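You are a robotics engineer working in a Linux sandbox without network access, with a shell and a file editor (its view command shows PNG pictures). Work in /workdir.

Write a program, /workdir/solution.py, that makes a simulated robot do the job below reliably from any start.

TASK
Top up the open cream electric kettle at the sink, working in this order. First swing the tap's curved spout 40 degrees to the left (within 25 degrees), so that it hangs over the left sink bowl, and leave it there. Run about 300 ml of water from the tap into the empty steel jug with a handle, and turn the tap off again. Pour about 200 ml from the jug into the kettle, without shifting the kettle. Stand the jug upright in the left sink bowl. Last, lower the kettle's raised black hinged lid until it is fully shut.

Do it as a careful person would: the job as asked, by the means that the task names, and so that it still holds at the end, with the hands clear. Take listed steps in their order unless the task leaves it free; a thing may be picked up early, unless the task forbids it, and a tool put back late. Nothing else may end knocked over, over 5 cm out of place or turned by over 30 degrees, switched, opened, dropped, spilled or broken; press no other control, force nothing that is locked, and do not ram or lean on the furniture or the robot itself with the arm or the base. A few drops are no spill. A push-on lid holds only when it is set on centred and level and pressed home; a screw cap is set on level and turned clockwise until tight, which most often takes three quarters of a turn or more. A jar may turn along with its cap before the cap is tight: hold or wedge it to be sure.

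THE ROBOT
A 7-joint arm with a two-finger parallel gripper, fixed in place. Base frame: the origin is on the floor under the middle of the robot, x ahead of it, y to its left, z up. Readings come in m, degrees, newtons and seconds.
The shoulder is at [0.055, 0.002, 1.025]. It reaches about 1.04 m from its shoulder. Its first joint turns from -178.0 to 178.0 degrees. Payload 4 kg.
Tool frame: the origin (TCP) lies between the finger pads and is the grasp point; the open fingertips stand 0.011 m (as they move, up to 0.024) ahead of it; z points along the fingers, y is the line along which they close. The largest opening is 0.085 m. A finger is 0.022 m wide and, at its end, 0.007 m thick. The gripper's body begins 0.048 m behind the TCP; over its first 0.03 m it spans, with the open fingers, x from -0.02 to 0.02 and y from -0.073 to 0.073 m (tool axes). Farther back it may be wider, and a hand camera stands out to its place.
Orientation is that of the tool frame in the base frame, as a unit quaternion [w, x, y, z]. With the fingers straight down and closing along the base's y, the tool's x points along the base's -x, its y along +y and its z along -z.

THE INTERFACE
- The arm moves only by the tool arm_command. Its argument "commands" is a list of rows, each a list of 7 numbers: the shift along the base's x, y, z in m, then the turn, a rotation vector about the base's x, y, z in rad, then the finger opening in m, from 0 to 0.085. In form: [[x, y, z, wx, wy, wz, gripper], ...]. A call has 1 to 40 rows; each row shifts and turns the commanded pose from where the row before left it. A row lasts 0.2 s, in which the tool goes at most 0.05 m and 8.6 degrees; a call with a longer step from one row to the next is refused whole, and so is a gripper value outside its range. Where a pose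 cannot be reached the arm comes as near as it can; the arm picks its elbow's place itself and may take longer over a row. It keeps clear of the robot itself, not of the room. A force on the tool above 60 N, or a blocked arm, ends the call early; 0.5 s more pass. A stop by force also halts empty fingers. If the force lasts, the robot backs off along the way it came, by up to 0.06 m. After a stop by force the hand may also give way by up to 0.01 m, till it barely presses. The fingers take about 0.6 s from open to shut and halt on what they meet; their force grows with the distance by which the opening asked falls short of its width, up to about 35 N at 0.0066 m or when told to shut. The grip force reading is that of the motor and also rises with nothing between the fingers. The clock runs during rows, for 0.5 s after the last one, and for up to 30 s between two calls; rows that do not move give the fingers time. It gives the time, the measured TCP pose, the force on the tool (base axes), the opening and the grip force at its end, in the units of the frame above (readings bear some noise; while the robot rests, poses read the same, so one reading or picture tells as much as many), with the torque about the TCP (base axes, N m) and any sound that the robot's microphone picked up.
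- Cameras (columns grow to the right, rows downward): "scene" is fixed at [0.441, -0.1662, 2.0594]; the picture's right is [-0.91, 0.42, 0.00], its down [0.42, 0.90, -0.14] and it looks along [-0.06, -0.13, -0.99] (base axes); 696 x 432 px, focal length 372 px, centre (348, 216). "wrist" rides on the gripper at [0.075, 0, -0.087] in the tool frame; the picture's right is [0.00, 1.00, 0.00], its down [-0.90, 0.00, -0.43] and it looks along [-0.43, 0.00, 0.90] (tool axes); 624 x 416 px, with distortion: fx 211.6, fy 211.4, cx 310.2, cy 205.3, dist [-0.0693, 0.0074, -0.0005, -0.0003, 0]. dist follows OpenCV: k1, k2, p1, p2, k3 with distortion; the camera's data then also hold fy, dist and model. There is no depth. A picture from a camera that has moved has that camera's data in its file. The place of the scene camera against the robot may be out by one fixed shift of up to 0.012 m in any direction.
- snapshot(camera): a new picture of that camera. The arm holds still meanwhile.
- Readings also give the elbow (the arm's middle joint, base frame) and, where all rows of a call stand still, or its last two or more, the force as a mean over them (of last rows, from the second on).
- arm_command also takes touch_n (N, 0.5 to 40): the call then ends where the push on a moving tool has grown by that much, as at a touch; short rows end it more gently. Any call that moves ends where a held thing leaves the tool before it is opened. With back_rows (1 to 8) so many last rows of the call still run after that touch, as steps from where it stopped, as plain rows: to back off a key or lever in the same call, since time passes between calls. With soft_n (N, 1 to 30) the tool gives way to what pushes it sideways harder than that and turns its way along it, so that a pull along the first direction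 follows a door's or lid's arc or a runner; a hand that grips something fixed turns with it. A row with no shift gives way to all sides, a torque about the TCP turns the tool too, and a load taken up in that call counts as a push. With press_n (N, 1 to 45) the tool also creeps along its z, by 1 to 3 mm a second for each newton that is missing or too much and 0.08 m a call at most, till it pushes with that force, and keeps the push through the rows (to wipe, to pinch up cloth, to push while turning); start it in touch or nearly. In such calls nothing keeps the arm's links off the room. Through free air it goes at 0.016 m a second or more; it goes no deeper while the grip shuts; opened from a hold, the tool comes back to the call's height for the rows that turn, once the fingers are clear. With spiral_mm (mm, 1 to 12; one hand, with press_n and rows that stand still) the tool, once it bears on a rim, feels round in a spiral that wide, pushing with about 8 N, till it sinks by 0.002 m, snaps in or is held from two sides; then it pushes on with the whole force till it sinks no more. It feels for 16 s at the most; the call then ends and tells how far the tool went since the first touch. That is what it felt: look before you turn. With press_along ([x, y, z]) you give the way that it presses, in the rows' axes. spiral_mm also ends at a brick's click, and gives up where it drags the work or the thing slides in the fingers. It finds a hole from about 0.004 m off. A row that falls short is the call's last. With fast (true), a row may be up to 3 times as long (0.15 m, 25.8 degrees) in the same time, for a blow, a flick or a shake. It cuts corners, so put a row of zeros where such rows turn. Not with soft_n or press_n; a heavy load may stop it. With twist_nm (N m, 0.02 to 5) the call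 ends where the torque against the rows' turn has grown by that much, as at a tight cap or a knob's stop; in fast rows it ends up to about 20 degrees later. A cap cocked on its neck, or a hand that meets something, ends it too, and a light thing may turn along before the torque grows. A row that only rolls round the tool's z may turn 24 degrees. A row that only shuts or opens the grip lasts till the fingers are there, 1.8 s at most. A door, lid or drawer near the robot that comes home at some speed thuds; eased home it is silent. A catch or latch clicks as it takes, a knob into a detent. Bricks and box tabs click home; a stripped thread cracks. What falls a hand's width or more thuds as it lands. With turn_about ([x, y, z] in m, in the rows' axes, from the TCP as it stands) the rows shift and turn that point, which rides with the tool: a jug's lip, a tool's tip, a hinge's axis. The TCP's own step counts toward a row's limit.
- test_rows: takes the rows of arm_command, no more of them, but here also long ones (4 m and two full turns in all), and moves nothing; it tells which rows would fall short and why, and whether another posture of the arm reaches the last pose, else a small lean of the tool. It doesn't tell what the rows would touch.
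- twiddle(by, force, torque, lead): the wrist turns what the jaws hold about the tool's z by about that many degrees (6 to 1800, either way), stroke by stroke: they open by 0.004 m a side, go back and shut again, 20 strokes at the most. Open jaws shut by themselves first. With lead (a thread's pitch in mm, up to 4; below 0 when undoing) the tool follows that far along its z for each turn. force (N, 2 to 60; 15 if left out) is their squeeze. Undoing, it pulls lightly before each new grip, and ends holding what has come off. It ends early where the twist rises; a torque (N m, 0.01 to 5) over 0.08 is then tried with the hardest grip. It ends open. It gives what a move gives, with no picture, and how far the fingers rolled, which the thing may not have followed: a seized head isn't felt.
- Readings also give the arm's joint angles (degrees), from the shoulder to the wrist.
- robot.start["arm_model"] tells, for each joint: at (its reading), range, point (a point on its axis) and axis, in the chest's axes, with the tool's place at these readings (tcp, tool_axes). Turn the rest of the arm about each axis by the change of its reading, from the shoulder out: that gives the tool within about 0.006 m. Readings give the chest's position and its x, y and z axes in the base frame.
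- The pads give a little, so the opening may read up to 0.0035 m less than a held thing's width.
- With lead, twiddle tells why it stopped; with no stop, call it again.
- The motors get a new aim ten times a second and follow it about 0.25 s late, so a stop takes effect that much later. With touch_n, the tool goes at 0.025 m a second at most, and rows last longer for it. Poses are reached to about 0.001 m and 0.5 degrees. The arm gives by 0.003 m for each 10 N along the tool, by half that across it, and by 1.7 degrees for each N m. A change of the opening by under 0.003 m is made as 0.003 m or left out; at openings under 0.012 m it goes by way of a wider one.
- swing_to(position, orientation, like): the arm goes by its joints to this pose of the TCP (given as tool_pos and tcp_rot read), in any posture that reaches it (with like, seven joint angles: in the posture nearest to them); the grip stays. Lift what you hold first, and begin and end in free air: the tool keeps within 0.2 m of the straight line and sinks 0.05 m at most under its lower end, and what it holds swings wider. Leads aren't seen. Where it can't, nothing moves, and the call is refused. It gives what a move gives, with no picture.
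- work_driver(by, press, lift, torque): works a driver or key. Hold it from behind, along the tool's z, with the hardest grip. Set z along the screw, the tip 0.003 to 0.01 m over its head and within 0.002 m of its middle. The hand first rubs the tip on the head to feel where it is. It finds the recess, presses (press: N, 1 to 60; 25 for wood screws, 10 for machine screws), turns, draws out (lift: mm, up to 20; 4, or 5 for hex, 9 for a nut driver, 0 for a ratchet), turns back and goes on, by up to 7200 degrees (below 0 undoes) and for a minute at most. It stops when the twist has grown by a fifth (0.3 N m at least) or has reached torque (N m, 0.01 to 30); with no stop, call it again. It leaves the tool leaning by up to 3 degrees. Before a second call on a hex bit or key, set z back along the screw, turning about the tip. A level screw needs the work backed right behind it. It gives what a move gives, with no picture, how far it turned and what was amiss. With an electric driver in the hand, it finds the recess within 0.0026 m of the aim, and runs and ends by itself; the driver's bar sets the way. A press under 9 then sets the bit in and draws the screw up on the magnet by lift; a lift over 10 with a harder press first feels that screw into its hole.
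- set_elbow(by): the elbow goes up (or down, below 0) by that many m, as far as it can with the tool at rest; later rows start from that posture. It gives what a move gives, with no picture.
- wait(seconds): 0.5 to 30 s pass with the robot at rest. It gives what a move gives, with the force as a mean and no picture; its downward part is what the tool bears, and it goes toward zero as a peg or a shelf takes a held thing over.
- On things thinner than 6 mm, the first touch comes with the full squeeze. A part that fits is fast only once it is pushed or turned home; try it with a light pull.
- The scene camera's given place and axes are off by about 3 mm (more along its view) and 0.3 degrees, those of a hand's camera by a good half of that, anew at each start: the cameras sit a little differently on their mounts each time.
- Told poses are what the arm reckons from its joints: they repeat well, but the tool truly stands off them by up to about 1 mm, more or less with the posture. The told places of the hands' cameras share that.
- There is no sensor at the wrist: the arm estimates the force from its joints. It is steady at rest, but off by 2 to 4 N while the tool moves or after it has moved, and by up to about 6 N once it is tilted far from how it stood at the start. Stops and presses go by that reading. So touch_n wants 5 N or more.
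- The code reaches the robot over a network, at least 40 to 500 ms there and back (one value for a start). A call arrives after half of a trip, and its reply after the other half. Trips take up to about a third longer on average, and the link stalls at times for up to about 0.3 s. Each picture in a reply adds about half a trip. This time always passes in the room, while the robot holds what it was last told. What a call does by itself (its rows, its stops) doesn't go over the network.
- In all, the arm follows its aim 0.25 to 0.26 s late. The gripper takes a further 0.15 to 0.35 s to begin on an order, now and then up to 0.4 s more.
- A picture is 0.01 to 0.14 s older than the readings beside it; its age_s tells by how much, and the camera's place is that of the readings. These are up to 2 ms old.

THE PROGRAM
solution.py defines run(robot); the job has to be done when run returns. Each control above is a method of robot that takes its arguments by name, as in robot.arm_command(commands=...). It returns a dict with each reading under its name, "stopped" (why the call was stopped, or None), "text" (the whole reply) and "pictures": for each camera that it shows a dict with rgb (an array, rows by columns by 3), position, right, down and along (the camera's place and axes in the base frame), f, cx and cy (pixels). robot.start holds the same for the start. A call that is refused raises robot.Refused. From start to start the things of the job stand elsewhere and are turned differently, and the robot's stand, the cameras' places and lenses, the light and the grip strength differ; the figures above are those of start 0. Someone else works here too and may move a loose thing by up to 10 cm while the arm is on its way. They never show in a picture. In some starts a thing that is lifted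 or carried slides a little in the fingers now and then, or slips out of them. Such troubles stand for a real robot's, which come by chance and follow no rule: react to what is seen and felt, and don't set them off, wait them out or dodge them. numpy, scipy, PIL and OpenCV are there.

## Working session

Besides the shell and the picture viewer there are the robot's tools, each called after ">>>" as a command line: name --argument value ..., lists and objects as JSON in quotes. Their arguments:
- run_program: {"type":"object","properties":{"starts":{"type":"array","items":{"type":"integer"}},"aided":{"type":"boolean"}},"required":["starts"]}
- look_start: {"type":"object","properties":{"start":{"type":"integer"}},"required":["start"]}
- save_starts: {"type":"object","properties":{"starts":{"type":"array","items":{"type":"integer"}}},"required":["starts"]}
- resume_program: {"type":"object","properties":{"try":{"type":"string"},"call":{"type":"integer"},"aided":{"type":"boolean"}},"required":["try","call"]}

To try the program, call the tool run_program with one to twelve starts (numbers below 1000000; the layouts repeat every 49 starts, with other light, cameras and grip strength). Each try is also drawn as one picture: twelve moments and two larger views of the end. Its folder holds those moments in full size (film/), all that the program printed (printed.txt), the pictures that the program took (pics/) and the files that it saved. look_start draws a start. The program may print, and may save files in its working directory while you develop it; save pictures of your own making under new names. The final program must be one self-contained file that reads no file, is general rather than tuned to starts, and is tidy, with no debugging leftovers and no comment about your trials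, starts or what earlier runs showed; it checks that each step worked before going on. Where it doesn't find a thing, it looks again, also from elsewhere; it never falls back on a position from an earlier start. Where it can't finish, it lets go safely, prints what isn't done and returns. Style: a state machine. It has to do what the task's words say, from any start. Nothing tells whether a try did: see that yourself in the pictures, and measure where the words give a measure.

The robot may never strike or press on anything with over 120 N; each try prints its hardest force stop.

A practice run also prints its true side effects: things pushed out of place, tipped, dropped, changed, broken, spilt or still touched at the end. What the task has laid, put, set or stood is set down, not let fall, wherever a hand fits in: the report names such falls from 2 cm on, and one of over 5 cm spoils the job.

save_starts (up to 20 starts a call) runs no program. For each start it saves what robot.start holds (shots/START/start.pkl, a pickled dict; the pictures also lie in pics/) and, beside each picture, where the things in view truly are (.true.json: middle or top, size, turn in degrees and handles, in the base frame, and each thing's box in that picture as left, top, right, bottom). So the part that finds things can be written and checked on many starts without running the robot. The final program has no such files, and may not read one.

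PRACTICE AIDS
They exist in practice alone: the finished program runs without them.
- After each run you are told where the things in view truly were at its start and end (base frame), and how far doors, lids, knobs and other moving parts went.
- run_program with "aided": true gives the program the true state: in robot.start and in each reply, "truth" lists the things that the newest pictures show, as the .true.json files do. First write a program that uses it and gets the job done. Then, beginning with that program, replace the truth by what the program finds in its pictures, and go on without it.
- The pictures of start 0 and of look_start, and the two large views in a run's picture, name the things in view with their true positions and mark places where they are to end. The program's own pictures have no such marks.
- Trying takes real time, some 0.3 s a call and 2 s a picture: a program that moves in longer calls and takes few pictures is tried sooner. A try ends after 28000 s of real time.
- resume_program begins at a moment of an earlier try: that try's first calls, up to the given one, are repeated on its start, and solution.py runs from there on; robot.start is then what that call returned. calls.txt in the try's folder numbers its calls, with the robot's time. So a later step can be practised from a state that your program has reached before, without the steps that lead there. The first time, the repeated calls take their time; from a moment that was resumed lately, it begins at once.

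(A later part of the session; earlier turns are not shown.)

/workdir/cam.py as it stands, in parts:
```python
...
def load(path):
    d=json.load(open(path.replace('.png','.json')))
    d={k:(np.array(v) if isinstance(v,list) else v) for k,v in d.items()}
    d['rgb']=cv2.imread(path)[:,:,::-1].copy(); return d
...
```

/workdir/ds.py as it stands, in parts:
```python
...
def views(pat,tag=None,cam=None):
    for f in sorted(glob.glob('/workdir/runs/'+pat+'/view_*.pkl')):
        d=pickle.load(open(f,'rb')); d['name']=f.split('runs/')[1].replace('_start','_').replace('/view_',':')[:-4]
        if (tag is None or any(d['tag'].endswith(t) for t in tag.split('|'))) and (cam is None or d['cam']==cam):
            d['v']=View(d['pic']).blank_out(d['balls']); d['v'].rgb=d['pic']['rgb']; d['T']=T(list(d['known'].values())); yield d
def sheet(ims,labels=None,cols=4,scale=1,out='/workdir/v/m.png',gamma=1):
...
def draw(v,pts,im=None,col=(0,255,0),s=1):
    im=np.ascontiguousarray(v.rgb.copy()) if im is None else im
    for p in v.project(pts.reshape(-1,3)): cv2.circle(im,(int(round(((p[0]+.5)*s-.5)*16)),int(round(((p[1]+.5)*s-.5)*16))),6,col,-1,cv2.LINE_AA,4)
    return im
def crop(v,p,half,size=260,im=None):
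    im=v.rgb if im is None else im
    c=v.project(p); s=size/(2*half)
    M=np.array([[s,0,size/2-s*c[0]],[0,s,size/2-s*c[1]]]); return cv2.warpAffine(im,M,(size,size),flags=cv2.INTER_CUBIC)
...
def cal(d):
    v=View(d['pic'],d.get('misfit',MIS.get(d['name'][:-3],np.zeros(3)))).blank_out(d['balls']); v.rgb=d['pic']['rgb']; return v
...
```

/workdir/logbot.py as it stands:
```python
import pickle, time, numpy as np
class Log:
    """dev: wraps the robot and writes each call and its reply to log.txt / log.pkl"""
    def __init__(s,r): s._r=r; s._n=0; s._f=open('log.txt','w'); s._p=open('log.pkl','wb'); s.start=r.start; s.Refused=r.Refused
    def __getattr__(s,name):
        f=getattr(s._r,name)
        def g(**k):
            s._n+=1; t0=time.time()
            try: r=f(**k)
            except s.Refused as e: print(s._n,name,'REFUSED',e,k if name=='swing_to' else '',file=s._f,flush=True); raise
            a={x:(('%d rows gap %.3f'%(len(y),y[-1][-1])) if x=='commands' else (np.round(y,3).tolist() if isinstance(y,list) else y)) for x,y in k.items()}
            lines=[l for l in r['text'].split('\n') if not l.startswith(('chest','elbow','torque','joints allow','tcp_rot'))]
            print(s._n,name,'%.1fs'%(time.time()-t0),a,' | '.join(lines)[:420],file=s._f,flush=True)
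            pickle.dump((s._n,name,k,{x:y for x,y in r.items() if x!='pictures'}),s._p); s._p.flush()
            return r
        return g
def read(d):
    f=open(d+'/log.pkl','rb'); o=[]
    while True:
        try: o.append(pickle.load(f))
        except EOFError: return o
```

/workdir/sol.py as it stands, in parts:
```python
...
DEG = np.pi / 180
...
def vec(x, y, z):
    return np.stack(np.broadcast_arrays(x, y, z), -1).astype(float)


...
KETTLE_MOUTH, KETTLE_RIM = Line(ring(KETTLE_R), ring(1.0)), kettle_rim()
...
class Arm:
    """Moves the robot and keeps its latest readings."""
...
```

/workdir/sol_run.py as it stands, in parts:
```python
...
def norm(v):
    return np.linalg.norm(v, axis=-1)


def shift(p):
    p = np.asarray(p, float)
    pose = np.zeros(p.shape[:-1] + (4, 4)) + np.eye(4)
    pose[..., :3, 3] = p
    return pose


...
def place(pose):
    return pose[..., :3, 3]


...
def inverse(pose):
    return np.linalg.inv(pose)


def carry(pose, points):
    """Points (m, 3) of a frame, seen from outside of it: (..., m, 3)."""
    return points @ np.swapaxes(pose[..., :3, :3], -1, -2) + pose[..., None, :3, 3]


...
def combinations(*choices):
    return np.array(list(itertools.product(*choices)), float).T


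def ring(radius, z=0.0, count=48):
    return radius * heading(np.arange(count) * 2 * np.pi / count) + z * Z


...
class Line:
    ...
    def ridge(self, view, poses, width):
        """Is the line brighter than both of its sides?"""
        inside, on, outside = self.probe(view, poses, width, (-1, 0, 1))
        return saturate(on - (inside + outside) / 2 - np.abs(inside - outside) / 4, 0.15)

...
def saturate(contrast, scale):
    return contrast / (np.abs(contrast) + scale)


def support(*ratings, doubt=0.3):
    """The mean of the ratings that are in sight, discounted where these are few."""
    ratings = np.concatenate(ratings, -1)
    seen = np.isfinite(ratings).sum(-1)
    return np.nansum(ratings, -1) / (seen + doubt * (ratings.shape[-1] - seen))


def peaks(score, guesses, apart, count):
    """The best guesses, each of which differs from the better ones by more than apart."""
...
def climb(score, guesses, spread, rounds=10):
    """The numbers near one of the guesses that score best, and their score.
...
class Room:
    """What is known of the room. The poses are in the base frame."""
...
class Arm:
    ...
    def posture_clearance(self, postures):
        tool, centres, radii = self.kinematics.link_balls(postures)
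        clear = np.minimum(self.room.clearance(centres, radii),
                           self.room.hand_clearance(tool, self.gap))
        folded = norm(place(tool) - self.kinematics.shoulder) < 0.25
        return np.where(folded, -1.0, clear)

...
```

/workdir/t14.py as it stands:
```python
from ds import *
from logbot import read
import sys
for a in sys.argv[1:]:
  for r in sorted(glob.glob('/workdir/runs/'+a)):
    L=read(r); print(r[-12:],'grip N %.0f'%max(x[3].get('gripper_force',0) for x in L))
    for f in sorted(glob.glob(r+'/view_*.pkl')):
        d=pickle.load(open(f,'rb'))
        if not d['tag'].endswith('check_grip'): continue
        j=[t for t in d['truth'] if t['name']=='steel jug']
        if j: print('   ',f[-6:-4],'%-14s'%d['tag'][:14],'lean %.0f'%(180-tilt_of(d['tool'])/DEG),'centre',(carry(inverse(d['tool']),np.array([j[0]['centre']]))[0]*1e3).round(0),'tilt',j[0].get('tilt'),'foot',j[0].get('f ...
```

```bash
cd /workdir && export OMP_NUM_THREADS=1 OPENBLAS_NUM_THREADS=1; sed -n 8,40p runs/025_start253/dbg.txt | cut -c1-200; sed -n 19,36p runs/025_start253/log.txt | cut -c1-330;  python3 t14.py 025_start253 025_start212 025_start213
```

```text
== find_jug call 18 t=48 in_jug 0 poured 0 flow 38.0 swing 40.1
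view 4 call 21 t=54 w=0.0848 find_jug.look_at wrist  sink [-1. -1.  0. -0.] jug [  -9.   -8.    3. -148.] kettle [3. 2. 0. 1.]
    jug 0.633
    handle 0.834 0.277
== fetch_jug call 21 t=54 in_jug 0 poured 0 flow 38.0 swing 40.1
view 5 call 24 t=61 w=0.0403 fetch_jug.pick_up wrist  sink [-1. -1.  0. -0.] jug [ 1.  0.  0. -1.] kettle [3. 2. 0. 1.]
    jug 0.629
view 6 call 28 t=68 w=0.0063 fetch_jug.pick_up.check_grip wrist  sink [-1. -1.  0. -0.] jug [ 3. -1.  2.  1.] kettle [3. 2. 0. 1.]
    held 0.403 [ 1.855  0.178 -0.428] [1.798 0.1  ]
view 7 call 30 t=71 w=0.0063 fetch_jug.pick_up.check_grip wrist  sink [-1. -1.  0. -0.] jug [ 3. -0.  2.  1.] kettle [3. 2. 0. 1.]
    held 0.375 [1.404 0.015 0.767] [ 0.988 -0.024]
== place_jug call 30 t=71 in_jug 0 poured 0 flow 38.0 swing 40.1
view 8 call 33 t=82 w=0.0044 place_jug.check_grip wrist  sink [-1. -1.  0. -0.] jug [  5.  -2.  13. -10.] kettle [3. 2. 0. 1.]
    held 0.297 [-0.5    1.799  3.221] [-1.181 14.32 ]
!! NoWay('found no clear way to set the jug down')
== recover call 33 t=82 in_jug 0 poured 0 flow 38.0 swing 40.1
== place_jug call 33 t=82 in_jug 0 poured 0 flow 38.0 swing 40.1
!! NoWay('found no clear way to set the jug down')
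== recover call 33 t=82 in_jug 0 poured 0 flow 38.0 swing 40.1
== place_jug call 33 t=82 in_jug 0 poured 0 flow 38.0 swing 40.1
!! NoWay('found no clear way to set the jug down')
== recover call 33 t=82 in_jug 0 poured 0 flow 38.0 swing 40.1
== place_jug call 33 t=82 in_jug 0 poured 0 flow 38.0 swing 40.1
!! NoWay('found no clear way to set the jug down')
== recover call 33 t=82 in_jug 0 poured 0 flow 38.0 swing 40.1
== place_jug call 33 t=82 in_jug 0 poured 0 flow 38.0 swing 40.1
!! NoWay('found no clear way to set the jug down')
== recover call 33 t=82 in_jug 0 poured 0 flow 38.0 swing 40.1
== place_jug call 33 t=82 in_jug 0 poured 0 flow 38.0 swing 40.1
!! NoWay('found no clear way to set the jug down')
== recover call 33 t=82 in_jug 0 poured 0 flow 38.0 swing 40.1
== place_jug call 33 t=82 in_jug 0 poured 0 flow 38.0 swing 40.1
!! NoWay('found no clear way to set the jug down')
19 arm_command 2.4s {'commands': '3 rows gap 0.085'} time: 49.4 | tool_pos: [0.5224, -0.3382, 1.2967] | force: [-0.1, 0.7, -3.2] | mean force: [-0.09, 0.76, -3.11] | finger_gap: 0.0848 | gripper_force: 0.1 | joint angles: [-15.1, 26.7, -1.1, 41.7, 44.2, 96.3, -65.3]
20 swing_to 6.3s {'position': [0.743, 0.052, 1.126], 'orientation': [-0.006, 0.987, 0.041, 0.152], 'like': [4.129, 43.971, -0.095, 28.647, -0.121, 89.885, 0.585]} time: 53.5 | tool_pos: [0.7437, 0.0524, 1.1258] | force: [-0.9, -1.6, -2.0] | finger_gap: 0.0848 | gripper_force: 0.1 | joint angles: [3.9, 43.9, -0.9, 28.9, 0.6, 89.6
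21 snapshot 2.5s {'camera': 'wrist'} taken
22 arm_command 7.0s {'commands': '3 rows gap 0.040'} time: 59.3 | tool_pos: [0.7436, 0.0519, 1.1261] | force: [-0.8, -1.5, -1.9] | mean force: [-0.86, -1.54, -1.97] | finger_gap: 0.0403 | gripper_force: 0.0 | joint angles: [3.9, 43.9, -0.9, 29.0, 0.6, 89.6, 0.2]
23 swing_to 2.6s {'position': [0.769, 0.002, 1.058], 'orientation': [0.01, 0.986, -0.062, 0.156], 'like': [1.139, 45.748, -0.093, 38.035, 2.713, 78.412, -8.556]} time: 60.6 | tool_pos: [0.7685, 0.0015, 1.0586] | force: [0.0, -0.1, -1.3] | finger_gap: 0.0403 | gripper_force: 0.1 | joint angles: [1.8, 45.6, 2.0, 38.3, 1.0, 78.2, -
24 snapshot 1.7s {'camera': 'wrist'} taken
25 arm_command 5.9s {'commands': '16 rows gap 0.040', 'touch_n': 8} time: 64.7 | tool_pos: [0.7681, 0.002, 0.9883] | force: [1.0, -0.5, -2.3] | finger_gap: 0.0403 | gripper_force: 0.1 | joint angles: [1.2, 45.7, -0.1, 50.9, 2.9, 65.6, -9.2]
26 arm_command 5.9s {'commands': '3 rows gap 0.000'} time: 66.5 | tool_pos: [0.7683, 0.0025, 0.9894] | force: [0.0, -0.1, 0.6] | mean force: [0.27, -0.28, -0.9] | finger_gap: 0.0067 | gripper_force: 22.4 | joint angles: [0.7, 45.5, -0.5, 51.0, 2.4, 65.4, -9.0]
27 arm_command 5.4s {'commands': '5 rows gap 0.000'} time: 68.1 | tool_pos: [0.7685, 0.0023, 1.0176] | force: [1.5, 0.4, -4.5] | finger_gap: 0.0063 | gripper_force: 22.8 | joint angles: [1.3, 45.4, 0.1, 46.1, 2.9, 70.7, -9.0]
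28 snapshot 1.7s {'camera': 'wrist'} taken
29 arm_command 5.9s {'commands': '8 rows gap 0.000'} time: 70.9 | tool_pos: [0.7682, 0.0022, 1.0884] | force: [-0.7, 1.8, -5.9] | finger_gap: 0.0063 | gripper_force: 22.6 | joint angles: [1.4, 46.9, 0.3, 30.1, 2.6, 85.2, -8.2]
30 snapshot 2.7s {'camera': 'wrist'} taken
31 arm_command 25.5s {'commands': '40 rows gap 0.000'} time: 81.1 | tool_pos: [0.4628, -0.2855, 0.8032] | force: [1.4, 0.9, -2.9] | finger_gap: 0.0044 | gripper_force: 20.3 | joint angles: [-7.8, 46.5, 28.0, 93.0, -3.2, 47.7, -99.2]
32 arm_command 4.8s {'commands': '4 rows gap 0.000'} time: 82.4 | tool_pos: [0.5026, -0.3299, 0.7638] | force: [1.3, 3.3, -3.0] | finger_gap: 0.0044 | gripper_force: 20.9 | joint angles: [-13.0, 55.5, 26.5, 80.6, -5.3, 50.8, -97.5]
33 snapshot 1.7s {'camera': 'wrist'} taken
34 arm_command 10.7s {'commands': '40 rows gap 0.000', 'touch_n': 6} time: 86.7 | tool_pos: [0.5031, -0.3301, 0.7292] | force: [1.5, 0.8, -1.4] | finger_gap: 0.0044 | gripper_force: 20.5 | joint angles: [-13.8, 58.5, 24.9, 81.5, -5.2, 46.2, -98.8] | stopped in row 10: the force on the tool changed by as much as was asked; the co
35 arm_command 4.6s {'commands': '3 rows gap 0.040'} time: 89.0 | tool_pos: [0.5024, -0.3298, 0.7278] | force: [1.4, 1.3, 0.8] | mean force: [1.1, 1.22, 0.16] | finger_gap: 0.0399 | gripper_force: 0.1 | joint angles: [-13.7, 58.8, 24.9, 81.0, -5.1, 46.8, -98.8]
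36 arm_command 3.0s {'commands': '6 rows gap 0.040'} time: 90.8 | tool_pos: [0.5025, -0.3297, 0.7985] | force: [1.4, -0.5, -2.1] | finger_gap: 0.0399 | gripper_force: 0.0 | joint angles: [-12.9, 52.1, 26.6, 80.1, -3.9, 54.1, -97.5]
025_start253 grip N 23
    06 fetch_jug.pick lean 18 centre [-23. -60.  25.] tilt 2 foot [0.934, 1.04]
    07 fetch_jug.pick lean 18 centre [-22. -60.  25.] tilt 2 foot [1.005, 1.111]
    08 place_jug.chec lean 18 centre [-25. -55.  34.] tilt 11 foot [0.658, 0.789]
025_start212 grip N 24
    06 fetch_jug.pick lean 22 centre [-18.  68.  23.] tilt 2 foot [0.934, 1.04]
    07 fetch_jug.pick lean 22 centre [-19.  68.  23.] tilt 2 foot [1.007, 1.113]
    08 place_jug.chec lean 22 centre [-19.  67.  22.] tilt 2 foot [0.683, 0.788]
    19 take_jug.pick_ lean 17 centre [-8. 70. 28.] tilt 2 foot [0.67, 0.775]
    20 carry_jug.chec lean 17 centre [-7. 71. 28.] tilt 2 foot [1.007, 1.113]
    21 carry_jug.chec lean 17 centre [-8. 70. 31.] tilt 3 foot [1.003, 1.112]
    22 carry_jug.chec lean 15 centre [-5. 71. 31.] tilt 30 foot [0.946, 1.09]
    23 pour.check_fir lean 23 centre [-5. 71. 31.] tilt 38 foot [0.864, 1.015]
    24 pour.agreed.he lean 23 centre [-5. 72. 30.] tilt 38 foot [0.865, 1.015]
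    25 pour.agreed.he lean 18 centre [-5. 72. 30.] tilt 33 foot [0.876, 1.023]
    26 place_jug.chec lean 17 centre [-8. 70. 31.] tilt 4 foot [0.675, 0.789]
025_start213 grip N 33
    06 fetch_jug.pick lean 15 centre [10. 42. 33.] tilt 2 foot [0.935, 1.041]
    07 fetch_jug.pick lean 15 centre [10. 42. 32.] tilt 2 foot [1.007, 1.112]
    08 place_jug.chec lean 15 centre [12. 41. 34.] tilt 4 foot [0.678, 0.791]
    19 take_jug.pick_ lean 17 centre [ 3. 47. 61.] tilt 1 foot [0.645, 0.747]
    27 take_jug.pick_ lean 17 centre [10. 46. 33.] tilt 2 foot [0.671, 0.776]
    28 carry_jug.chec lean 17 centre [ 9. 47. 34.] tilt 2 foot [1.006, 1.112]
    29 carry_jug.chec lean 17 centre [10. 46. 33.] tilt 2 foot [1.006, 1.113]
    30 carry_jug.chec lean 25 centre [11. 47. 33.] tilt 32 foot [0.859, 1.027]
    31 pour.check_fir lean 32 centre [11. 47. 33.] tilt 40 foot [0.845, 1.024]
    32 pour.agreed.he lean 33 centre [12. 47. 33.] tilt 39 foot [0.846, 1.023]
    33 place_jug.chec lean 17 centre [11. 46. 33.] tilt 2 foot [0.683, 0.789]
```

```bash
cd /workdir && sed -n '/== take_jug/,$p' runs/025_start213/dbg.txt | cut -c1-190; sed -n '/== pour/,/== place/p' runs/025_start212/dbg.txt | cut -c1-190
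```

```text
== take_jug call 69 t=187 in_jug 295 poured 0 flow 32.7 swing 39.8
view 14 call 72 t=196 w=0.0853 take_jug.find_kettle.find_kettle.look_at wrist  sink [-1. -1.  0.  0.] jug [-1. -0. -1. -6.] kettle [ 2. -3. -0. -2.]
    kettle 1.502 1.511
view 15 call 76 t=209 w=0.0853 take_jug.find_kettle.levels.look_at wrist  sink [-1. -1.  0.  0.] jug [-1. -0. -1. -6.] kettle [ 2. -0. -0. -1.]
view 16 call 80 t=219 w=0.0853 take_jug.find_kettle.levels.look_at wrist  sink [-1. -1.  0.  0.] jug [-1. -0. -1. -6.] kettle [ 2. -0. -0. -1.]
view 17 call 85 t=233 w=0.0853 take_jug.find_kettle.levels.look_at wrist  sink [-1. -1.  0.  0.] jug [-1. -0. -1. -6.] kettle [ 2. -0. -0. -1.]
view 18 call 92 t=259 w=0.0405 take_jug.pick_up wrist  sink [-1. -1.  0.  0.] jug [-1. -0. -1. -6.] kettle [ 2. -0. -0. -1.]
    jug 0.526
view 19 call 96 t=268 w=0.0027 take_jug.pick_up.check_grip wrist  sink [-1. -1.  0.  0.] jug [ -3.  -0.  30. -12.] kettle [ 2. -0. -0. -1.]
    held 0.372 [-6.975 -0.783 27.393] [ 0.373 -1.427]
!! Setback('the jug gives way in the fingers')
== recover call 100 t=277 in_jug 295 poured 0 flow 32.7 swing 39.8
== find_jug call 100 t=277 in_jug 295 poured 0 flow 32.7 swing 39.8
view 20 call 105 t=289 w=0.0853 find_jug.look_at wrist  sink [-1. -1.  0.  0.] kettle [ 2. -0. -0. -1.]
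    jug 0.755
view 21 call 109 t=299 w=0.0853 find_jug.look_at wrist  sink [-1. -1.  0.  0.] jug [-2.  1. -1. 56.] kettle [ 2. -0. -0. -1.]
    jug 0.608
    handle 0.256 0.063
== take_jug call 109 t=299 in_jug 295 poured 0 flow 32.7 swing 39.8
view 22 call 112 t=309 w=0.0853 take_jug.find_kettle.find_kettle.look_at wrist  sink [-1. -1.  0.  0.] jug [-2.  0. -0. -6.] kettle [ 2. -0. -0. -1.]
    kettle 1.145 6.756
view 23 call 116 t=317 w=0.0853 take_jug.find_kettle.levels.look_at wrist  sink [-1. -1.  0.  0.] jug [-2.  0. -0. -6.] kettle [ 1. -2. -0. -1.]
view 24 call 120 t=326 w=0.0853 take_jug.find_kettle.levels.look_at wrist  sink [-1. -1.  0.  0.] jug [-2.  0. -0. -6.] kettle [ 1. -2. -0. -1.]
view 25 call 125 t=341 w=0.0853 take_jug.find_kettle.levels.look_at wrist  sink [-1. -1.  0.  0.] jug [-2.  0. -0. -6.] kettle [ 1. -2. -0. -1.]
view 26 call 133 t=369 w=0.0405 take_jug.pick_up wrist  sink [-1. -1.  0.  0.] jug [-2.  0. -0. -6.] kettle [ 1. -2. -0. -1.]
    jug 0.531
view 27 call 137 t=377 w=0.0043 take_jug.pick_up.check_grip wrist  sink [-1. -1.  0.  0.] jug [-2. -3.  1. -4.] kettle [ 1. -2. -0. -1.]
    held 0.535 [-1.919 -0.348  3.016] [-0.662 -0.367]
== carry_jug call 137 t=377 in_jug 295 poured 0 flow 32.7 swing 39.8
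view 28 call 139 t=384 w=0.0043 carry_jug.check_firm_grip.check_grip wrist  sink [-1. -1.  0.  0.] jug [-1. -2.  1. -4.] kettle [ 1. -2. -0. -1.]
    held 0.428 [-2.282 -0.315  1.095] [-0.194 -0.833]
    lookout hidden 0.0 0.064
view 29 call 141 t=393 w=0.0043 carry_jug.check_firm_grip.check_grip wrist  sink [-1. -1.  0.  0.] jug [-2. -2.  0. -3.] kettle [ 1. -2. -0. -1.]
    held 0.393 [-1.378  0.236  2.025] [-0.09   0.495]
    kettle 1.453 0.916
view 30 call 143 t=401 w=0.0043 carry_jug.check_firm_grip.check_grip wrist  sink [-1. -1.  0.  0.] jug [  6. -26.  -4.  -3.] kettle [ 1. -2. -0. -1.]
    held 0.537 [-0.381 -0.204  1.693] [-0.556 -0.167]
    kettle 1.162 0.545
== pour call 143 t=401 in_jug 295 poured 0 flow 32.7 swing 39.8
view 31 call 145 t=406 w=0.0043 pour.check_firm_grip.check_grip wrist  sink [-1. -1.  0.  0.] jug [  8. -31.  -7.  -3.] kettle [ 1. -2. -0. -1.]
    held 0.545 [-0.226 -0.835  1.937] [-0.594 -0.426]
view 32 call 149 t=418 w=0.0043 pour.agreed.held_readings.check_grip wrist  sink [-1. -1.  0.  0.] jug [  7. -31.  -7.  -3.] kettle [ 1. -2. -0. -1.]
    held 0.54 [ 0.193 -1.104  0.78 ] [-1.049 -1.855]
    water 0.346
    reading 121.661 expected 95.385
== place_jug call 149 t=418 in_jug 113 poured 182 flow 32.7 swing 39.8
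view 33 call 152 t=432 w=0.0043 place_jug.check_grip wrist  sink [-1. -1.  0.  0.] jug [-3. -1.  0. -4.] kettle [ 1. -2. -0. -1.]
    held 0.54 [-1.112  0.223  1.902] [-0.859 -0.938]
view 34 call 157 t=443 w=0.0400 place_jug wrist  sink [-1. -1.  0.  0.] jug [-6. -0.  1. -5.] kettle [ 1. -2. -0. -1.]
    jug 0.642
== shut_lid call 157 t=443 in_jug 113 poured 182 flow 32.7 swing 39.8
view 35 call 161 t=452 w=0.0848 shut_lid.find_kettle.find_kettle.look_at wrist  sink [-1. -1.  0.  0.] jug [-3.  0. -0. -5.] kettle [ 1. -2. -0. -1.]
    kettle 1.544 1.922
view 36 call 165 t=464 w=0.0848 shut_lid.find_kettle.levels.look_at wrist  sink [-1. -1.  0.  0.] jug [-3.  0. -0. -5.] kettle [ 2. -1. -0. -2.]
view 37 call 169 t=473 w=0.0848 shut_lid.find_kettle.levels.look_at wrist  sink [-1. -1.  0.  0.] jug [-3.  0. -0. -5.] kettle [ 2. -1. -0. -2.]
view 38 call 174 t=488 w=0.0848 shut_lid.find_kettle.levels.look_at wrist  sink [-1. -1.  0.  0.] jug [-3.  0. -0. -5.] kettle [ 2. -1. -0. -2.]
view 39 call 181 t=506 w=0.0000 shut_lid wrist  sink [-1. -1.  0.  0.] jug [-3.  0. -0. -5.] kettle [-2.  0. -0.  2.]
    kettle 0.57 -3.937
view 40 call 188 t=530 w=0.0853 shut_lid.look_at wrist  sink [-1. -1.  0.  0.] jug [-3.  0. -0. -5.] kettle [-2.  0. -0.  2.]
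    kettle 0.675 -0.656
== pour call 102 t=269 in_jug 289 poured 0 flow 33.0 swing 39.8
view 23 call 104 t=273 w=0.0064 pour.check_firm_grip.check_grip wrist  sink [ 2. -1.  0. -0.] jug [-1. 29. -7. -1.] kettle [-1. -0.  0.  0.]
    held 0.475 [2.758 1.436 3.349] [0.201 1.456]
view 24 call 108 t=284 w=0.0064 pour.agreed.held_readings.check_grip wrist  sink [ 2. -1.  0. -0.] jug [-2. 29. -7. -0.] kettle [-1. -0.  0.  0.]
    held 0.465 [2.852 0.675 2.476] [1.045 1.769]
    water 0.193
    reading 0.0 expected 89.047
view 25 call 111 t=289 w=0.0064 pour.agreed.held_readings.check_grip wrist  sink [ 2. -1.  0. -0.] jug [-2. 25. -4. -1.] kettle [-1. -0.  0.  0.]
    held 0.465 [2.865 0.004 1.375] [1.803 2.098]
    water 0.275
    reading 118.197 expected 89.047
== place_jug call 111 t=289 in_jug 108 poured 181 flow 33.0 swing 39.8
```

```bash
cd /workdir && export OMP_NUM_THREADS=1 OPENBLAS_NUM_THREADS=1; sed -n 173,183p runs/025_start213/log.txt | cut -c1-440; python3 - <<'E'
from ds import *
from logbot import read
L=read('/workdir/runs/025_start213'); V={int(d['name'][-2:]):d for d in views('025_start213')}
st=pickle.load(open('/workdir/shots/17/start.pkl','rb'))
class R: start=st
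room=Room(); arm=Arm(R,room); d=V[38]; room.sink=d['sink']; room.kettle=d['T']['kettle']; room.jug=d['jug']; room.swing=40*DEG
Q=[(n,name,np.radians(r['joint angles']),r['finger_gap']) for n,name,k,r in L if 'joint angles' in r and 170<=n<=182]
for a,b in zip(Q,Q[1:]):
    arm.gap=b[3]; print(b[0],b[1],(arm.posture_clearance(np.linspace(a[2],b[2],12))*1e3).round(0),(b[2]/DEG).round(0))
ims=[V[i]['v'].rgb for i in (35,36,37,38,39,40)]; sheet(ims,[str(i) for i in range(35,41)],cols=3,scale=0.8)
E
```

```text
173 arm_command 4.4s {'commands': '8 rows gap 0.085'} time: 487.9 | tool_pos: [-0.0196, -0.6367, 0.9016] | force: [2.0, -0.5, 0.6] | finger_gap: 0.0848 | gripper_force: 0.1 | joint angles: [-108.7, 51.3, 5.0, 60.5, 144.7, -72.0, -77.6]
174 snapshot 2.0s {'camera': 'wrist'} taken
175 arm_command 5.3s {'commands': '3 rows gap 0.000'} time: 491.2 | tool_pos: [-0.0201, -0.6371, 0.9017] | force: [-0.2, -0.7, -1.6] | mean force: [0.65, -0.75, -0.69] | finger_gap: 0.0 | gripper_force: 25.9 | joint angles: [-108.7, 51.3, 5.0, 60.4, 144.7, -72.0, -77.7]
176 arm_command 5.1s {'commands': '8 rows gap 0.000'} time: 493.8 | tool_pos: [-0.0656, -0.5603, 1.0648] | force: [2.6, -0.6, 0.1] | finger_gap: 0.0 | gripper_force: 25.5 | joint angles: [-115.2, 37.4, 5.9, 57.2, 147.2, -90.2, -80.4] | heard: click
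177 swing_to 6.6s {'position': [-0.017, -0.78, 1.204], 'orientation': [0.42, 0.806, -0.207, 0.362], 'like': [-109.133, 36.453, 4.425, 60.901, 110.897, -49.867, -65.114]} time: 496.8 | tool_pos: [-0.017, -0.7801, 1.2034] | force: [-1.4, -2.1, -2.2] | finger_gap: 0.0 | gripper_force: 26.6 | joint angles: [-108.1, 36.5, 6.7, 60.9, 109.3, -50.8, -64.8]
178 swing_to 5.9s {'position': [-0.113, -0.842, 1.27], 'orientation': [0.574, 0.612, -0.439, 0.322], 'like': [-103.066, 35.506, 2.95, 64.601, 74.594, -9.534, -49.828]} time: 499.9 | tool_pos: [-0.1131, -0.841, 1.2701] | force: [0.4, -3.9, -2.8] | finger_gap: 0.0 | gripper_force: 25.7 | joint angles: [-102.9, 35.5, 3.6, 64.5, 76.7, -10.0, -52.0]
179 swing_to 5.3s {'position': [-0.146, -0.755, 1.122], 'orientation': [-0.426, -0.526, 0.716, -0.171], 'like': [-96.998, 34.559, 1.475, 68.302, 38.291, 30.799, -34.541]} time: 503.0 | tool_pos: [-0.1454, -0.7549, 1.1218] | force: [-1.4, -2.4, -2.7] | finger_gap: 0.0 | gripper_force: 26.1 | joint angles: [-97.7, 34.4, 0.2, 68.9, 40.1, 30.3, -35.8]
180 swing_to 6.0s {'position': [0.042, -0.553, 0.982], 'orientation': [-0.03, -0.576, 0.817, -0.013], 'like': [-90.931, 33.611, 0.001, 72.002, 1.989, 71.132, -19.255]} time: 506.0 | tool_pos: [0.0424, -0.553, 0.9816] | force: [1.2, 0.1, -0.7] | finger_gap: 0.0 | gripper_force: 26.0 | joint angles: [-90.4, 33.6, 0.9, 72.1, 1.6, 71.0, -19.1]
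181 snapshot 2.0s {'camera': 'wrist'} taken
182 arm_command 21.6s {'commands': '40 rows gap 0.000', 'touch_n': 12} time: 516.5 | tool_pos: [0.0941, -0.6506, 0.918] | force: [-0.3, -1.2, -1.7] | finger_gap: 0.0 | gripper_force: 26.1 | joint angles: [-85.0, 50.9, 2.7, 50.6, 0.1, 75.4, -23.0]
183 arm_command 4.9s {'commands': '9 rows gap 0.000', 'touch_n': 12} time: 519.1 | tool_pos: [0.1052, -0.671, 0.8864] | force: [-0.7, 0.4, -1.1] | finger_gap: 0.0 | gripper_force: 26.1 | joint angles: [-84.2, 55.8, 3.0, 46.2, -0.2, 75.0, -23.8]
171 swing_to [50. 50. 50. 50. 50. 50. 50. 50. 50. 50. 50. 50.] [-97.  23.  -0.  77.  86. -22. -62.]
172 swing_to [50. 50. 50. 50. 50. 50. 50. 50. 50. 50. 50. 50.] [-117.   36.    7.   57.  147.  -93.  -78.]
173 arm_command [50. 50. 50. 50. 50. 50. 50. 46. 35. 27. 21. 20.] [-109.   51.    5.   60.  145.  -72.  -78.]
175 arm_command [-5. -5. -5. -5. -5. -6. -6. -6. -6. -6. -6. -6.] [-109.   51.    5.   60.  145.  -72.  -78.]
176 arm_command [-6.  3. 12. 22. 34. 47. 50. 50. 50. 50. 50. 50.] [-115.   37.    6.   57.  147.  -90.  -80.]
177 swing_to [50. 50. 50. 50. 50. 50. 50. 50. 50. 50. 50. 50.] [-108.   36.    7.   61.  109.  -51.  -65.]
178 swing_to [50. 50. 50. 50. 50. 50. 50. 50. 50. 50. 50. 50.] [-103.   36.    4.   64.   77.  -10.  -52.]
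179 swing_to [50. 50. 50. 50. 50. 50. 50. 50. 50. 50. 50. 50.] [-98.  34.   0.  69.  40.  30. -36.]
180 swing_to [50. 50. 50. 50. 50. 50. 50. 50. 49. 45. 38. 48.] [-90.  34.   1.  72.   2.  71. -19.]
182 arm_command [ 48.  39.  29.  17.   6.  -5. -16. -22. -12.  -7.  -3.  -1.] [-85.  51.   3.  51.   0.  75. -23.]
```

View /workdir/v/m.png

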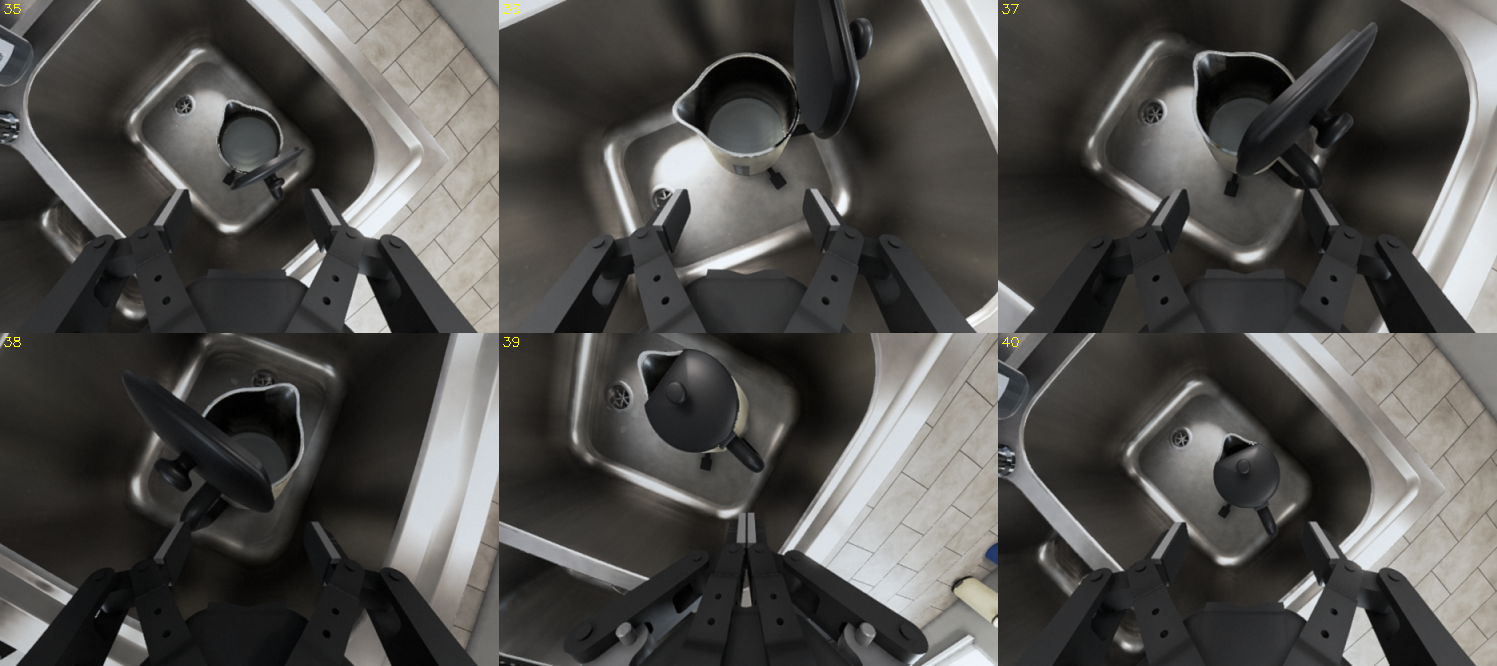

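```bash
cd /workdir && export OMP_NUM_THREADS=1 OPENBLAS_NUM_THREADS=1; rm LEVELS; cat > t17.py <<'E'
from ds import *
import sys
def fit(ds,K,r=None):
    vs=[cal(d) for d in ds]; ar=ring(1.0,0,120)
    def sc(n):
        tot=[]
        for v in vs:
            P=n[:,None,1:2]*ar+vec(n[:,2],n[:,3],n[:,0])[:,None]; eye=carry(inverse(K),v.position[None])[0]
            m=P+(eye-P)*P[...,2:]/(P-eye)[...,2:]; ok=norm(m)<0.051
            a=v.read(carry(K,P-0.002*ar),'bright',0.7); b=v.read(carry(K,P+0.002*ar),'bright',0.7)
            tot.append(np.where(ok,saturate(a-b,0.3),np.nan))
        return np.nansum(np.concatenate(tot,-1),-1)/120/len(vs)-1e3*(n[:,2]**2+n[:,3]**2)
    g=combinations(np.arange(-0.18,-0.03,0.003),np.arange(0.048,0.072,0.001),[0],[0]).T
    return climb(sc,peaks(sc,g,0.005,3),[0.003,0.001,0.0005,0.0005],14),vs
ims=[];lab=[]
for pat in sys.argv[1:]:
    D=[d for d in views(pat) if 'find_kettle' in d['tag']]; out=[]
    for ph in ('take_jug','shut_lid'):
        ds=[d for d in D if d['tag'].startswith(ph)][-4:]; K=ds[-1]['kettle']; (n,s),vs=fit(ds,K); out.append(n); print(pat,ph,(n*1e3).round(1),'%.2f'%s)
        for v in vs: ims.append(crop(v,place(K),80,200,draw(v,carry(K,n[1]*ring(1.0)+vec(n[2],n[3],n[0])))));lab.append(pat[-3:]+ph[:4])
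    a,b=out; print('   gained ml %.0f'%(np.pi*(b[0]-a[0])*(a[1]**2+a[1]*b[1]+b[1]**2)/3*1e6))
sheet(ims,lab,cols=8,gamma=0.7)
E
python3 t17.py 025_start207 025_start210 025_start212 025_start213
```

```text
025_start207 take_jug [-54.2  54.9  -0.3   0.3] 0.28
025_start207 shut_lid [-53.2  55.2  -0.2  -0.2] 0.28
   gained ml 9
025_start210 take_jug [-62.4  56.9   1.3  -0. ] 0.24
025_start210 shut_lid [-140.    71.1   -2.3   -0.2] 0.26
   gained ml -1003
025_start212 take_jug [-144.1   71.1   -1.    -0.3] 0.22
025_start212 shut_lid [-139.6   71.7   -1.2   -0.6] 0.24
   gained ml 73
025_start213 take_jug [-68.9  58.6   0.1   1.5] 0.21
025_start213 shut_lid [-139.6   71.    -2.     1.6] 0.25
   gained ml -936
```

View /workdir/v/m.png

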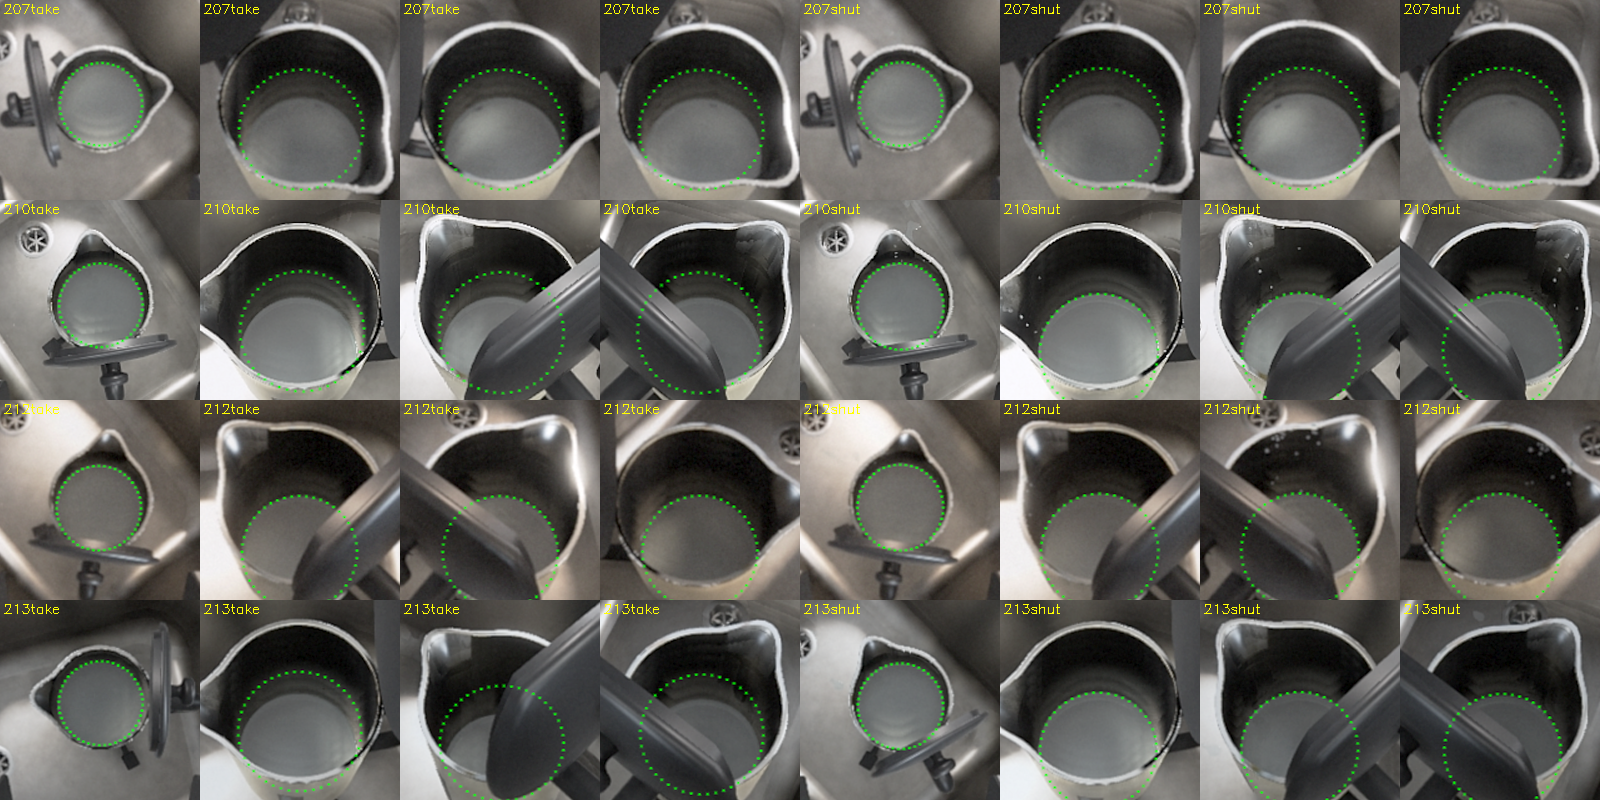

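```bash
cd /workdir && export OMP_NUM_THREADS=1 OPENBLAS_NUM_THREADS=1; cat > t17.py <<'E'
from ds import *
import sys
ar=ring(1.0,0,180)
def one(d):
    v=cal(d); K=d['kettle']
    n,_=climb(lambda n:support(KETTLE_RIM.ridge(v,K@shift(vec(n[:,0],n[:,1],0.)),0.002)),[np.zeros(2)],[0.001,0.001],10); K=K@shift([*n,0])
    z=np.arange(-0.175,-0.11,0.00025); r=0.071+0.0*(z+0.14)
    P=r[:,None,None]*ar+vec(0.,0.,z)[:,None]; eye=carry(inverse(K),v.position[None])[0]
    m=P+(eye-P)*P[...,2:]/(P-eye)[...,2:]; far=(ar@(-eye*[1,1,0])/norm(eye[:2])>0.75); ok=(norm(m)<0.051)&far
    a=v.read(carry(K,P-0.0015*ar),'bright',0.7); b=v.read(carry(K,P+0.0015*ar),'bright',0.7)
    s=np.nansum(np.where(ok,saturate(a-b,0.3),0),-1)/far.sum(); i=np.argmax(s)
    return z[i],s[i],crop(v,place(K),80,260,draw(v,carry(K,P[i][::4]))),norm(eye[:2])/eye[2]
ims=[];lab=[]
for pat in sys.argv[1:]:
    D=[d for d in views(pat) if 'levels' in d['tag']]; out=[]
    for ph in ('take_jug','shut_lid'):
        R=[one(d) for d in D if d['tag'].startswith(ph)][-3:]; out.append([r[0] for r in R]); print(pat,ph,['%.1f (%.2f %.2f)'%(r[0]*1e3,r[1],r[3]) for r in R])
        ims+=[r[2] for r in R]; lab+=[pat[-3:]+ph[:4]]*len(R)
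    print('   gained ml',(np.diff(out,axis=0)[0]*np.pi*.071**2*1e6).round())
sheet(ims,lab,cols=6,gamma=0.7)
E
python3 t17.py 025_start207 025_start210 025_start212 025_start213
```

```text
025_start207 take_jug ['-142.2 (0.52 0.45)', '-143.0 (0.53 0.46)', '-142.7 (0.51 0.46)']
025_start207 shut_lid ['-135.5 (0.57 0.45)', '-136.0 (0.58 0.46)', '-135.5 (0.57 0.45)']
   gained ml [107. 111. 115.]
025_start210 take_jug ['-145.5 (0.60 0.44)', '-145.5 (0.51 0.45)', '-145.2 (0.54 0.45)']
025_start210 shut_lid ['-137.5 (0.66 0.44)', '-136.5 (0.54 0.45)', '-136.0 (0.60 0.45)']
   gained ml [127. 143. 146.]
025_start212 take_jug ['-142.2 (0.57 0.46)', '-141.5 (0.44 0.46)', '-140.2 (0.57 0.44)']
025_start212 shut_lid ['-135.7 (0.60 0.45)', '-135.5 (0.49 0.45)', '-133.7 (0.58 0.45)']
   gained ml [103.  95. 103.]
025_start213 take_jug ['-142.5 (0.56 0.46)', '-146.2 (0.23 0.63)', '-144.2 (0.51 0.43)']
025_start213 shut_lid ['-135.2 (0.62 0.45)', '-135.7 (0.57 0.45)', '-137.0 (0.54 0.44)']
   gained ml [115. 166. 115.]
```

View /workdir/v/m.png

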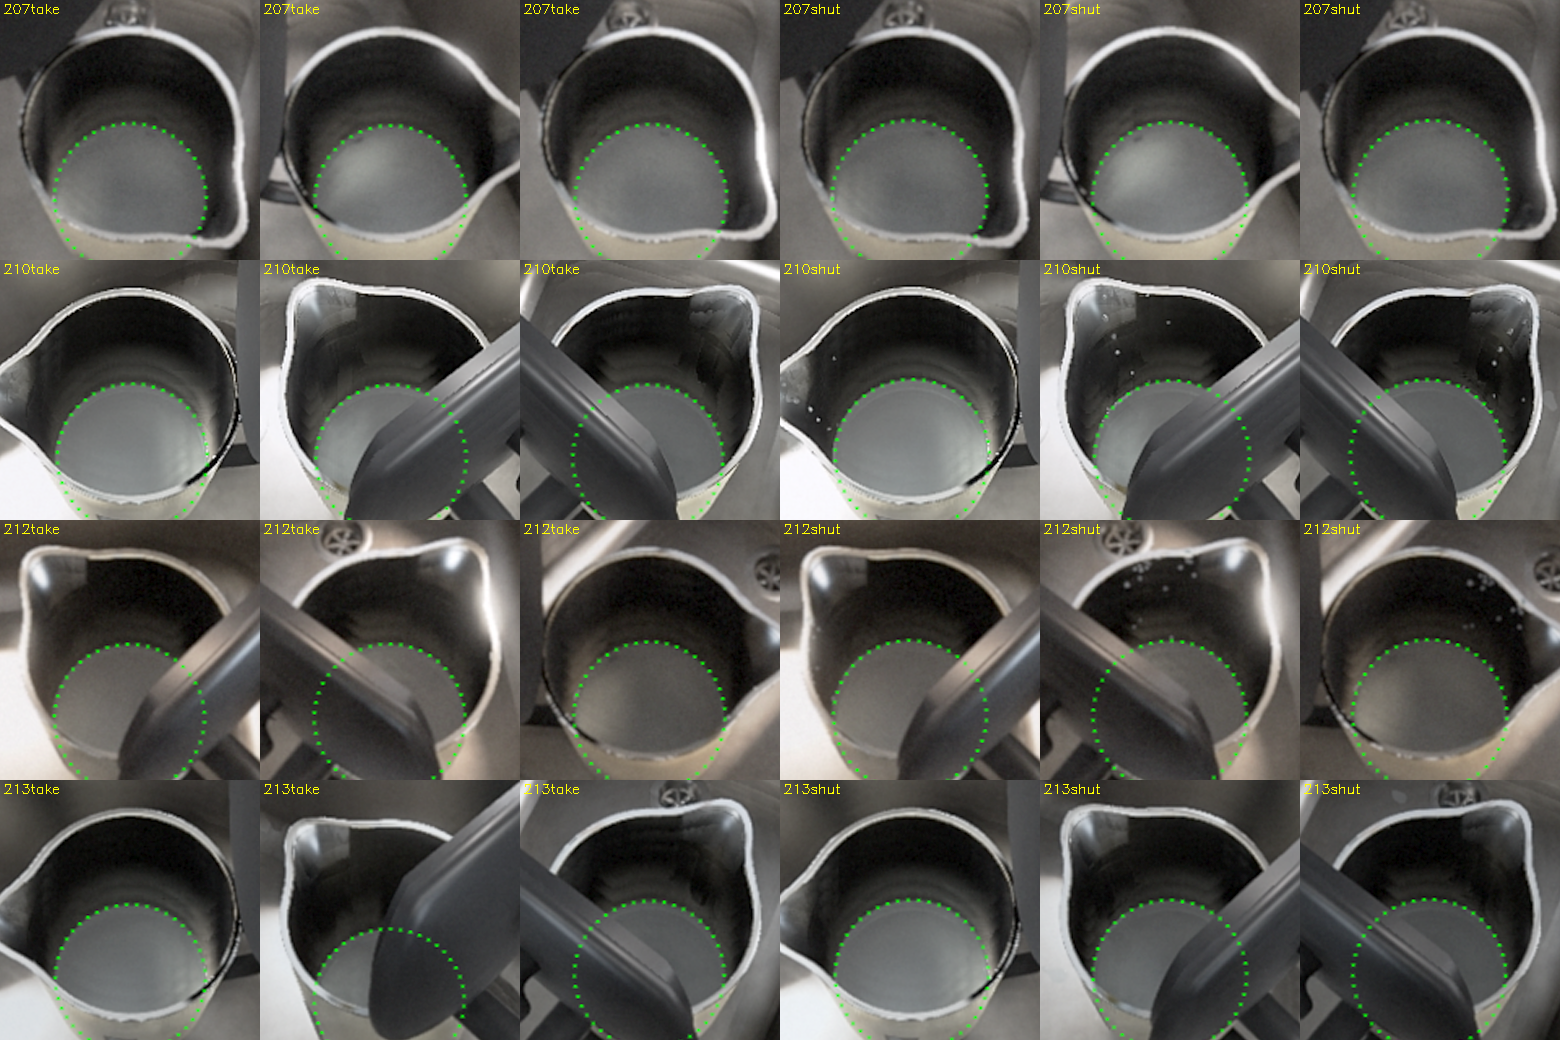

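```bash
cd /workdir && export OMP_NUM_THREADS=1 OPENBLAS_NUM_THREADS=1; cat > t18.py <<'E'
from ds import *
import sys
ar=ring(1.0,0,180)
def reg(d):
    v=cal(d); K=d['kettle']
    n,_=climb(lambda n:support(KETTLE_RIM.ridge(v,K@shift(n),0.002)),[np.zeros(3)],[0.001,0.001,0.0001],10); return v,K@shift([*n[:2],0])
def prof(v,K,z,r,far):
    P=r[:,None,None]*ar+vec(0.,0.,z)[:,None]; eye=carry(inverse(K),v.position[None])[0]
    f=ar@(-eye*[1,1,0])/norm(eye[:2]); ok=f>0.8 if far else np.abs(f)<0.5
    return np.nanmean(v.read(carry(K,P[:,ok]),'bright',0.5),-1),eye
import matplotlib; matplotlib.use('Agg')
E
python3 -c "import matplotlib" 2>&1; python3 - <<'E'
from ds import *
print([t for t in next(views('025_start210',tag='levels.look_at'))['truth'] if t['name']=='kettle'])
ims=[];lab=[]
for pat in ('025_start210','025_start213','025_start207'):
    D=[d for d in views(pat) if 'find_kettle' in d['tag']]
    for ph in ('take_jug','shut_lid'):
        ds=[d for d in D if d['tag'].startswith(ph)][-4:]
        for d in ds[:2]:
            v=cal(d); im=crop(v,place(d['kettle'])-0.05*Z,50 if 'levels' not in d['tag'] else 70,380).astype(float); ims.append(np.clip(im*255/np.percentile(im[120:260,120:260],99)*0.85,0,255)); lab.append(d['name']+ph)
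sheet(ims,lab,cols=4,gamma=0.9)
E
```

```text
Traceback (most recent call last):
  File "<string>", line 1, in <module>
    import matplotlib
ModuleNotFoundError: No module named 'matplotlib'
[{'name': 'kettle', 'centre': [0.182, -0.659, 0.743], 'size': [0.219, 0.156, 0.196], 'yaw': 110.0, 'tilt': 0, 'foot_top_z': [0.645, 0.841], 'handles': [[0.149, -0.571, 0.758]]}]
```

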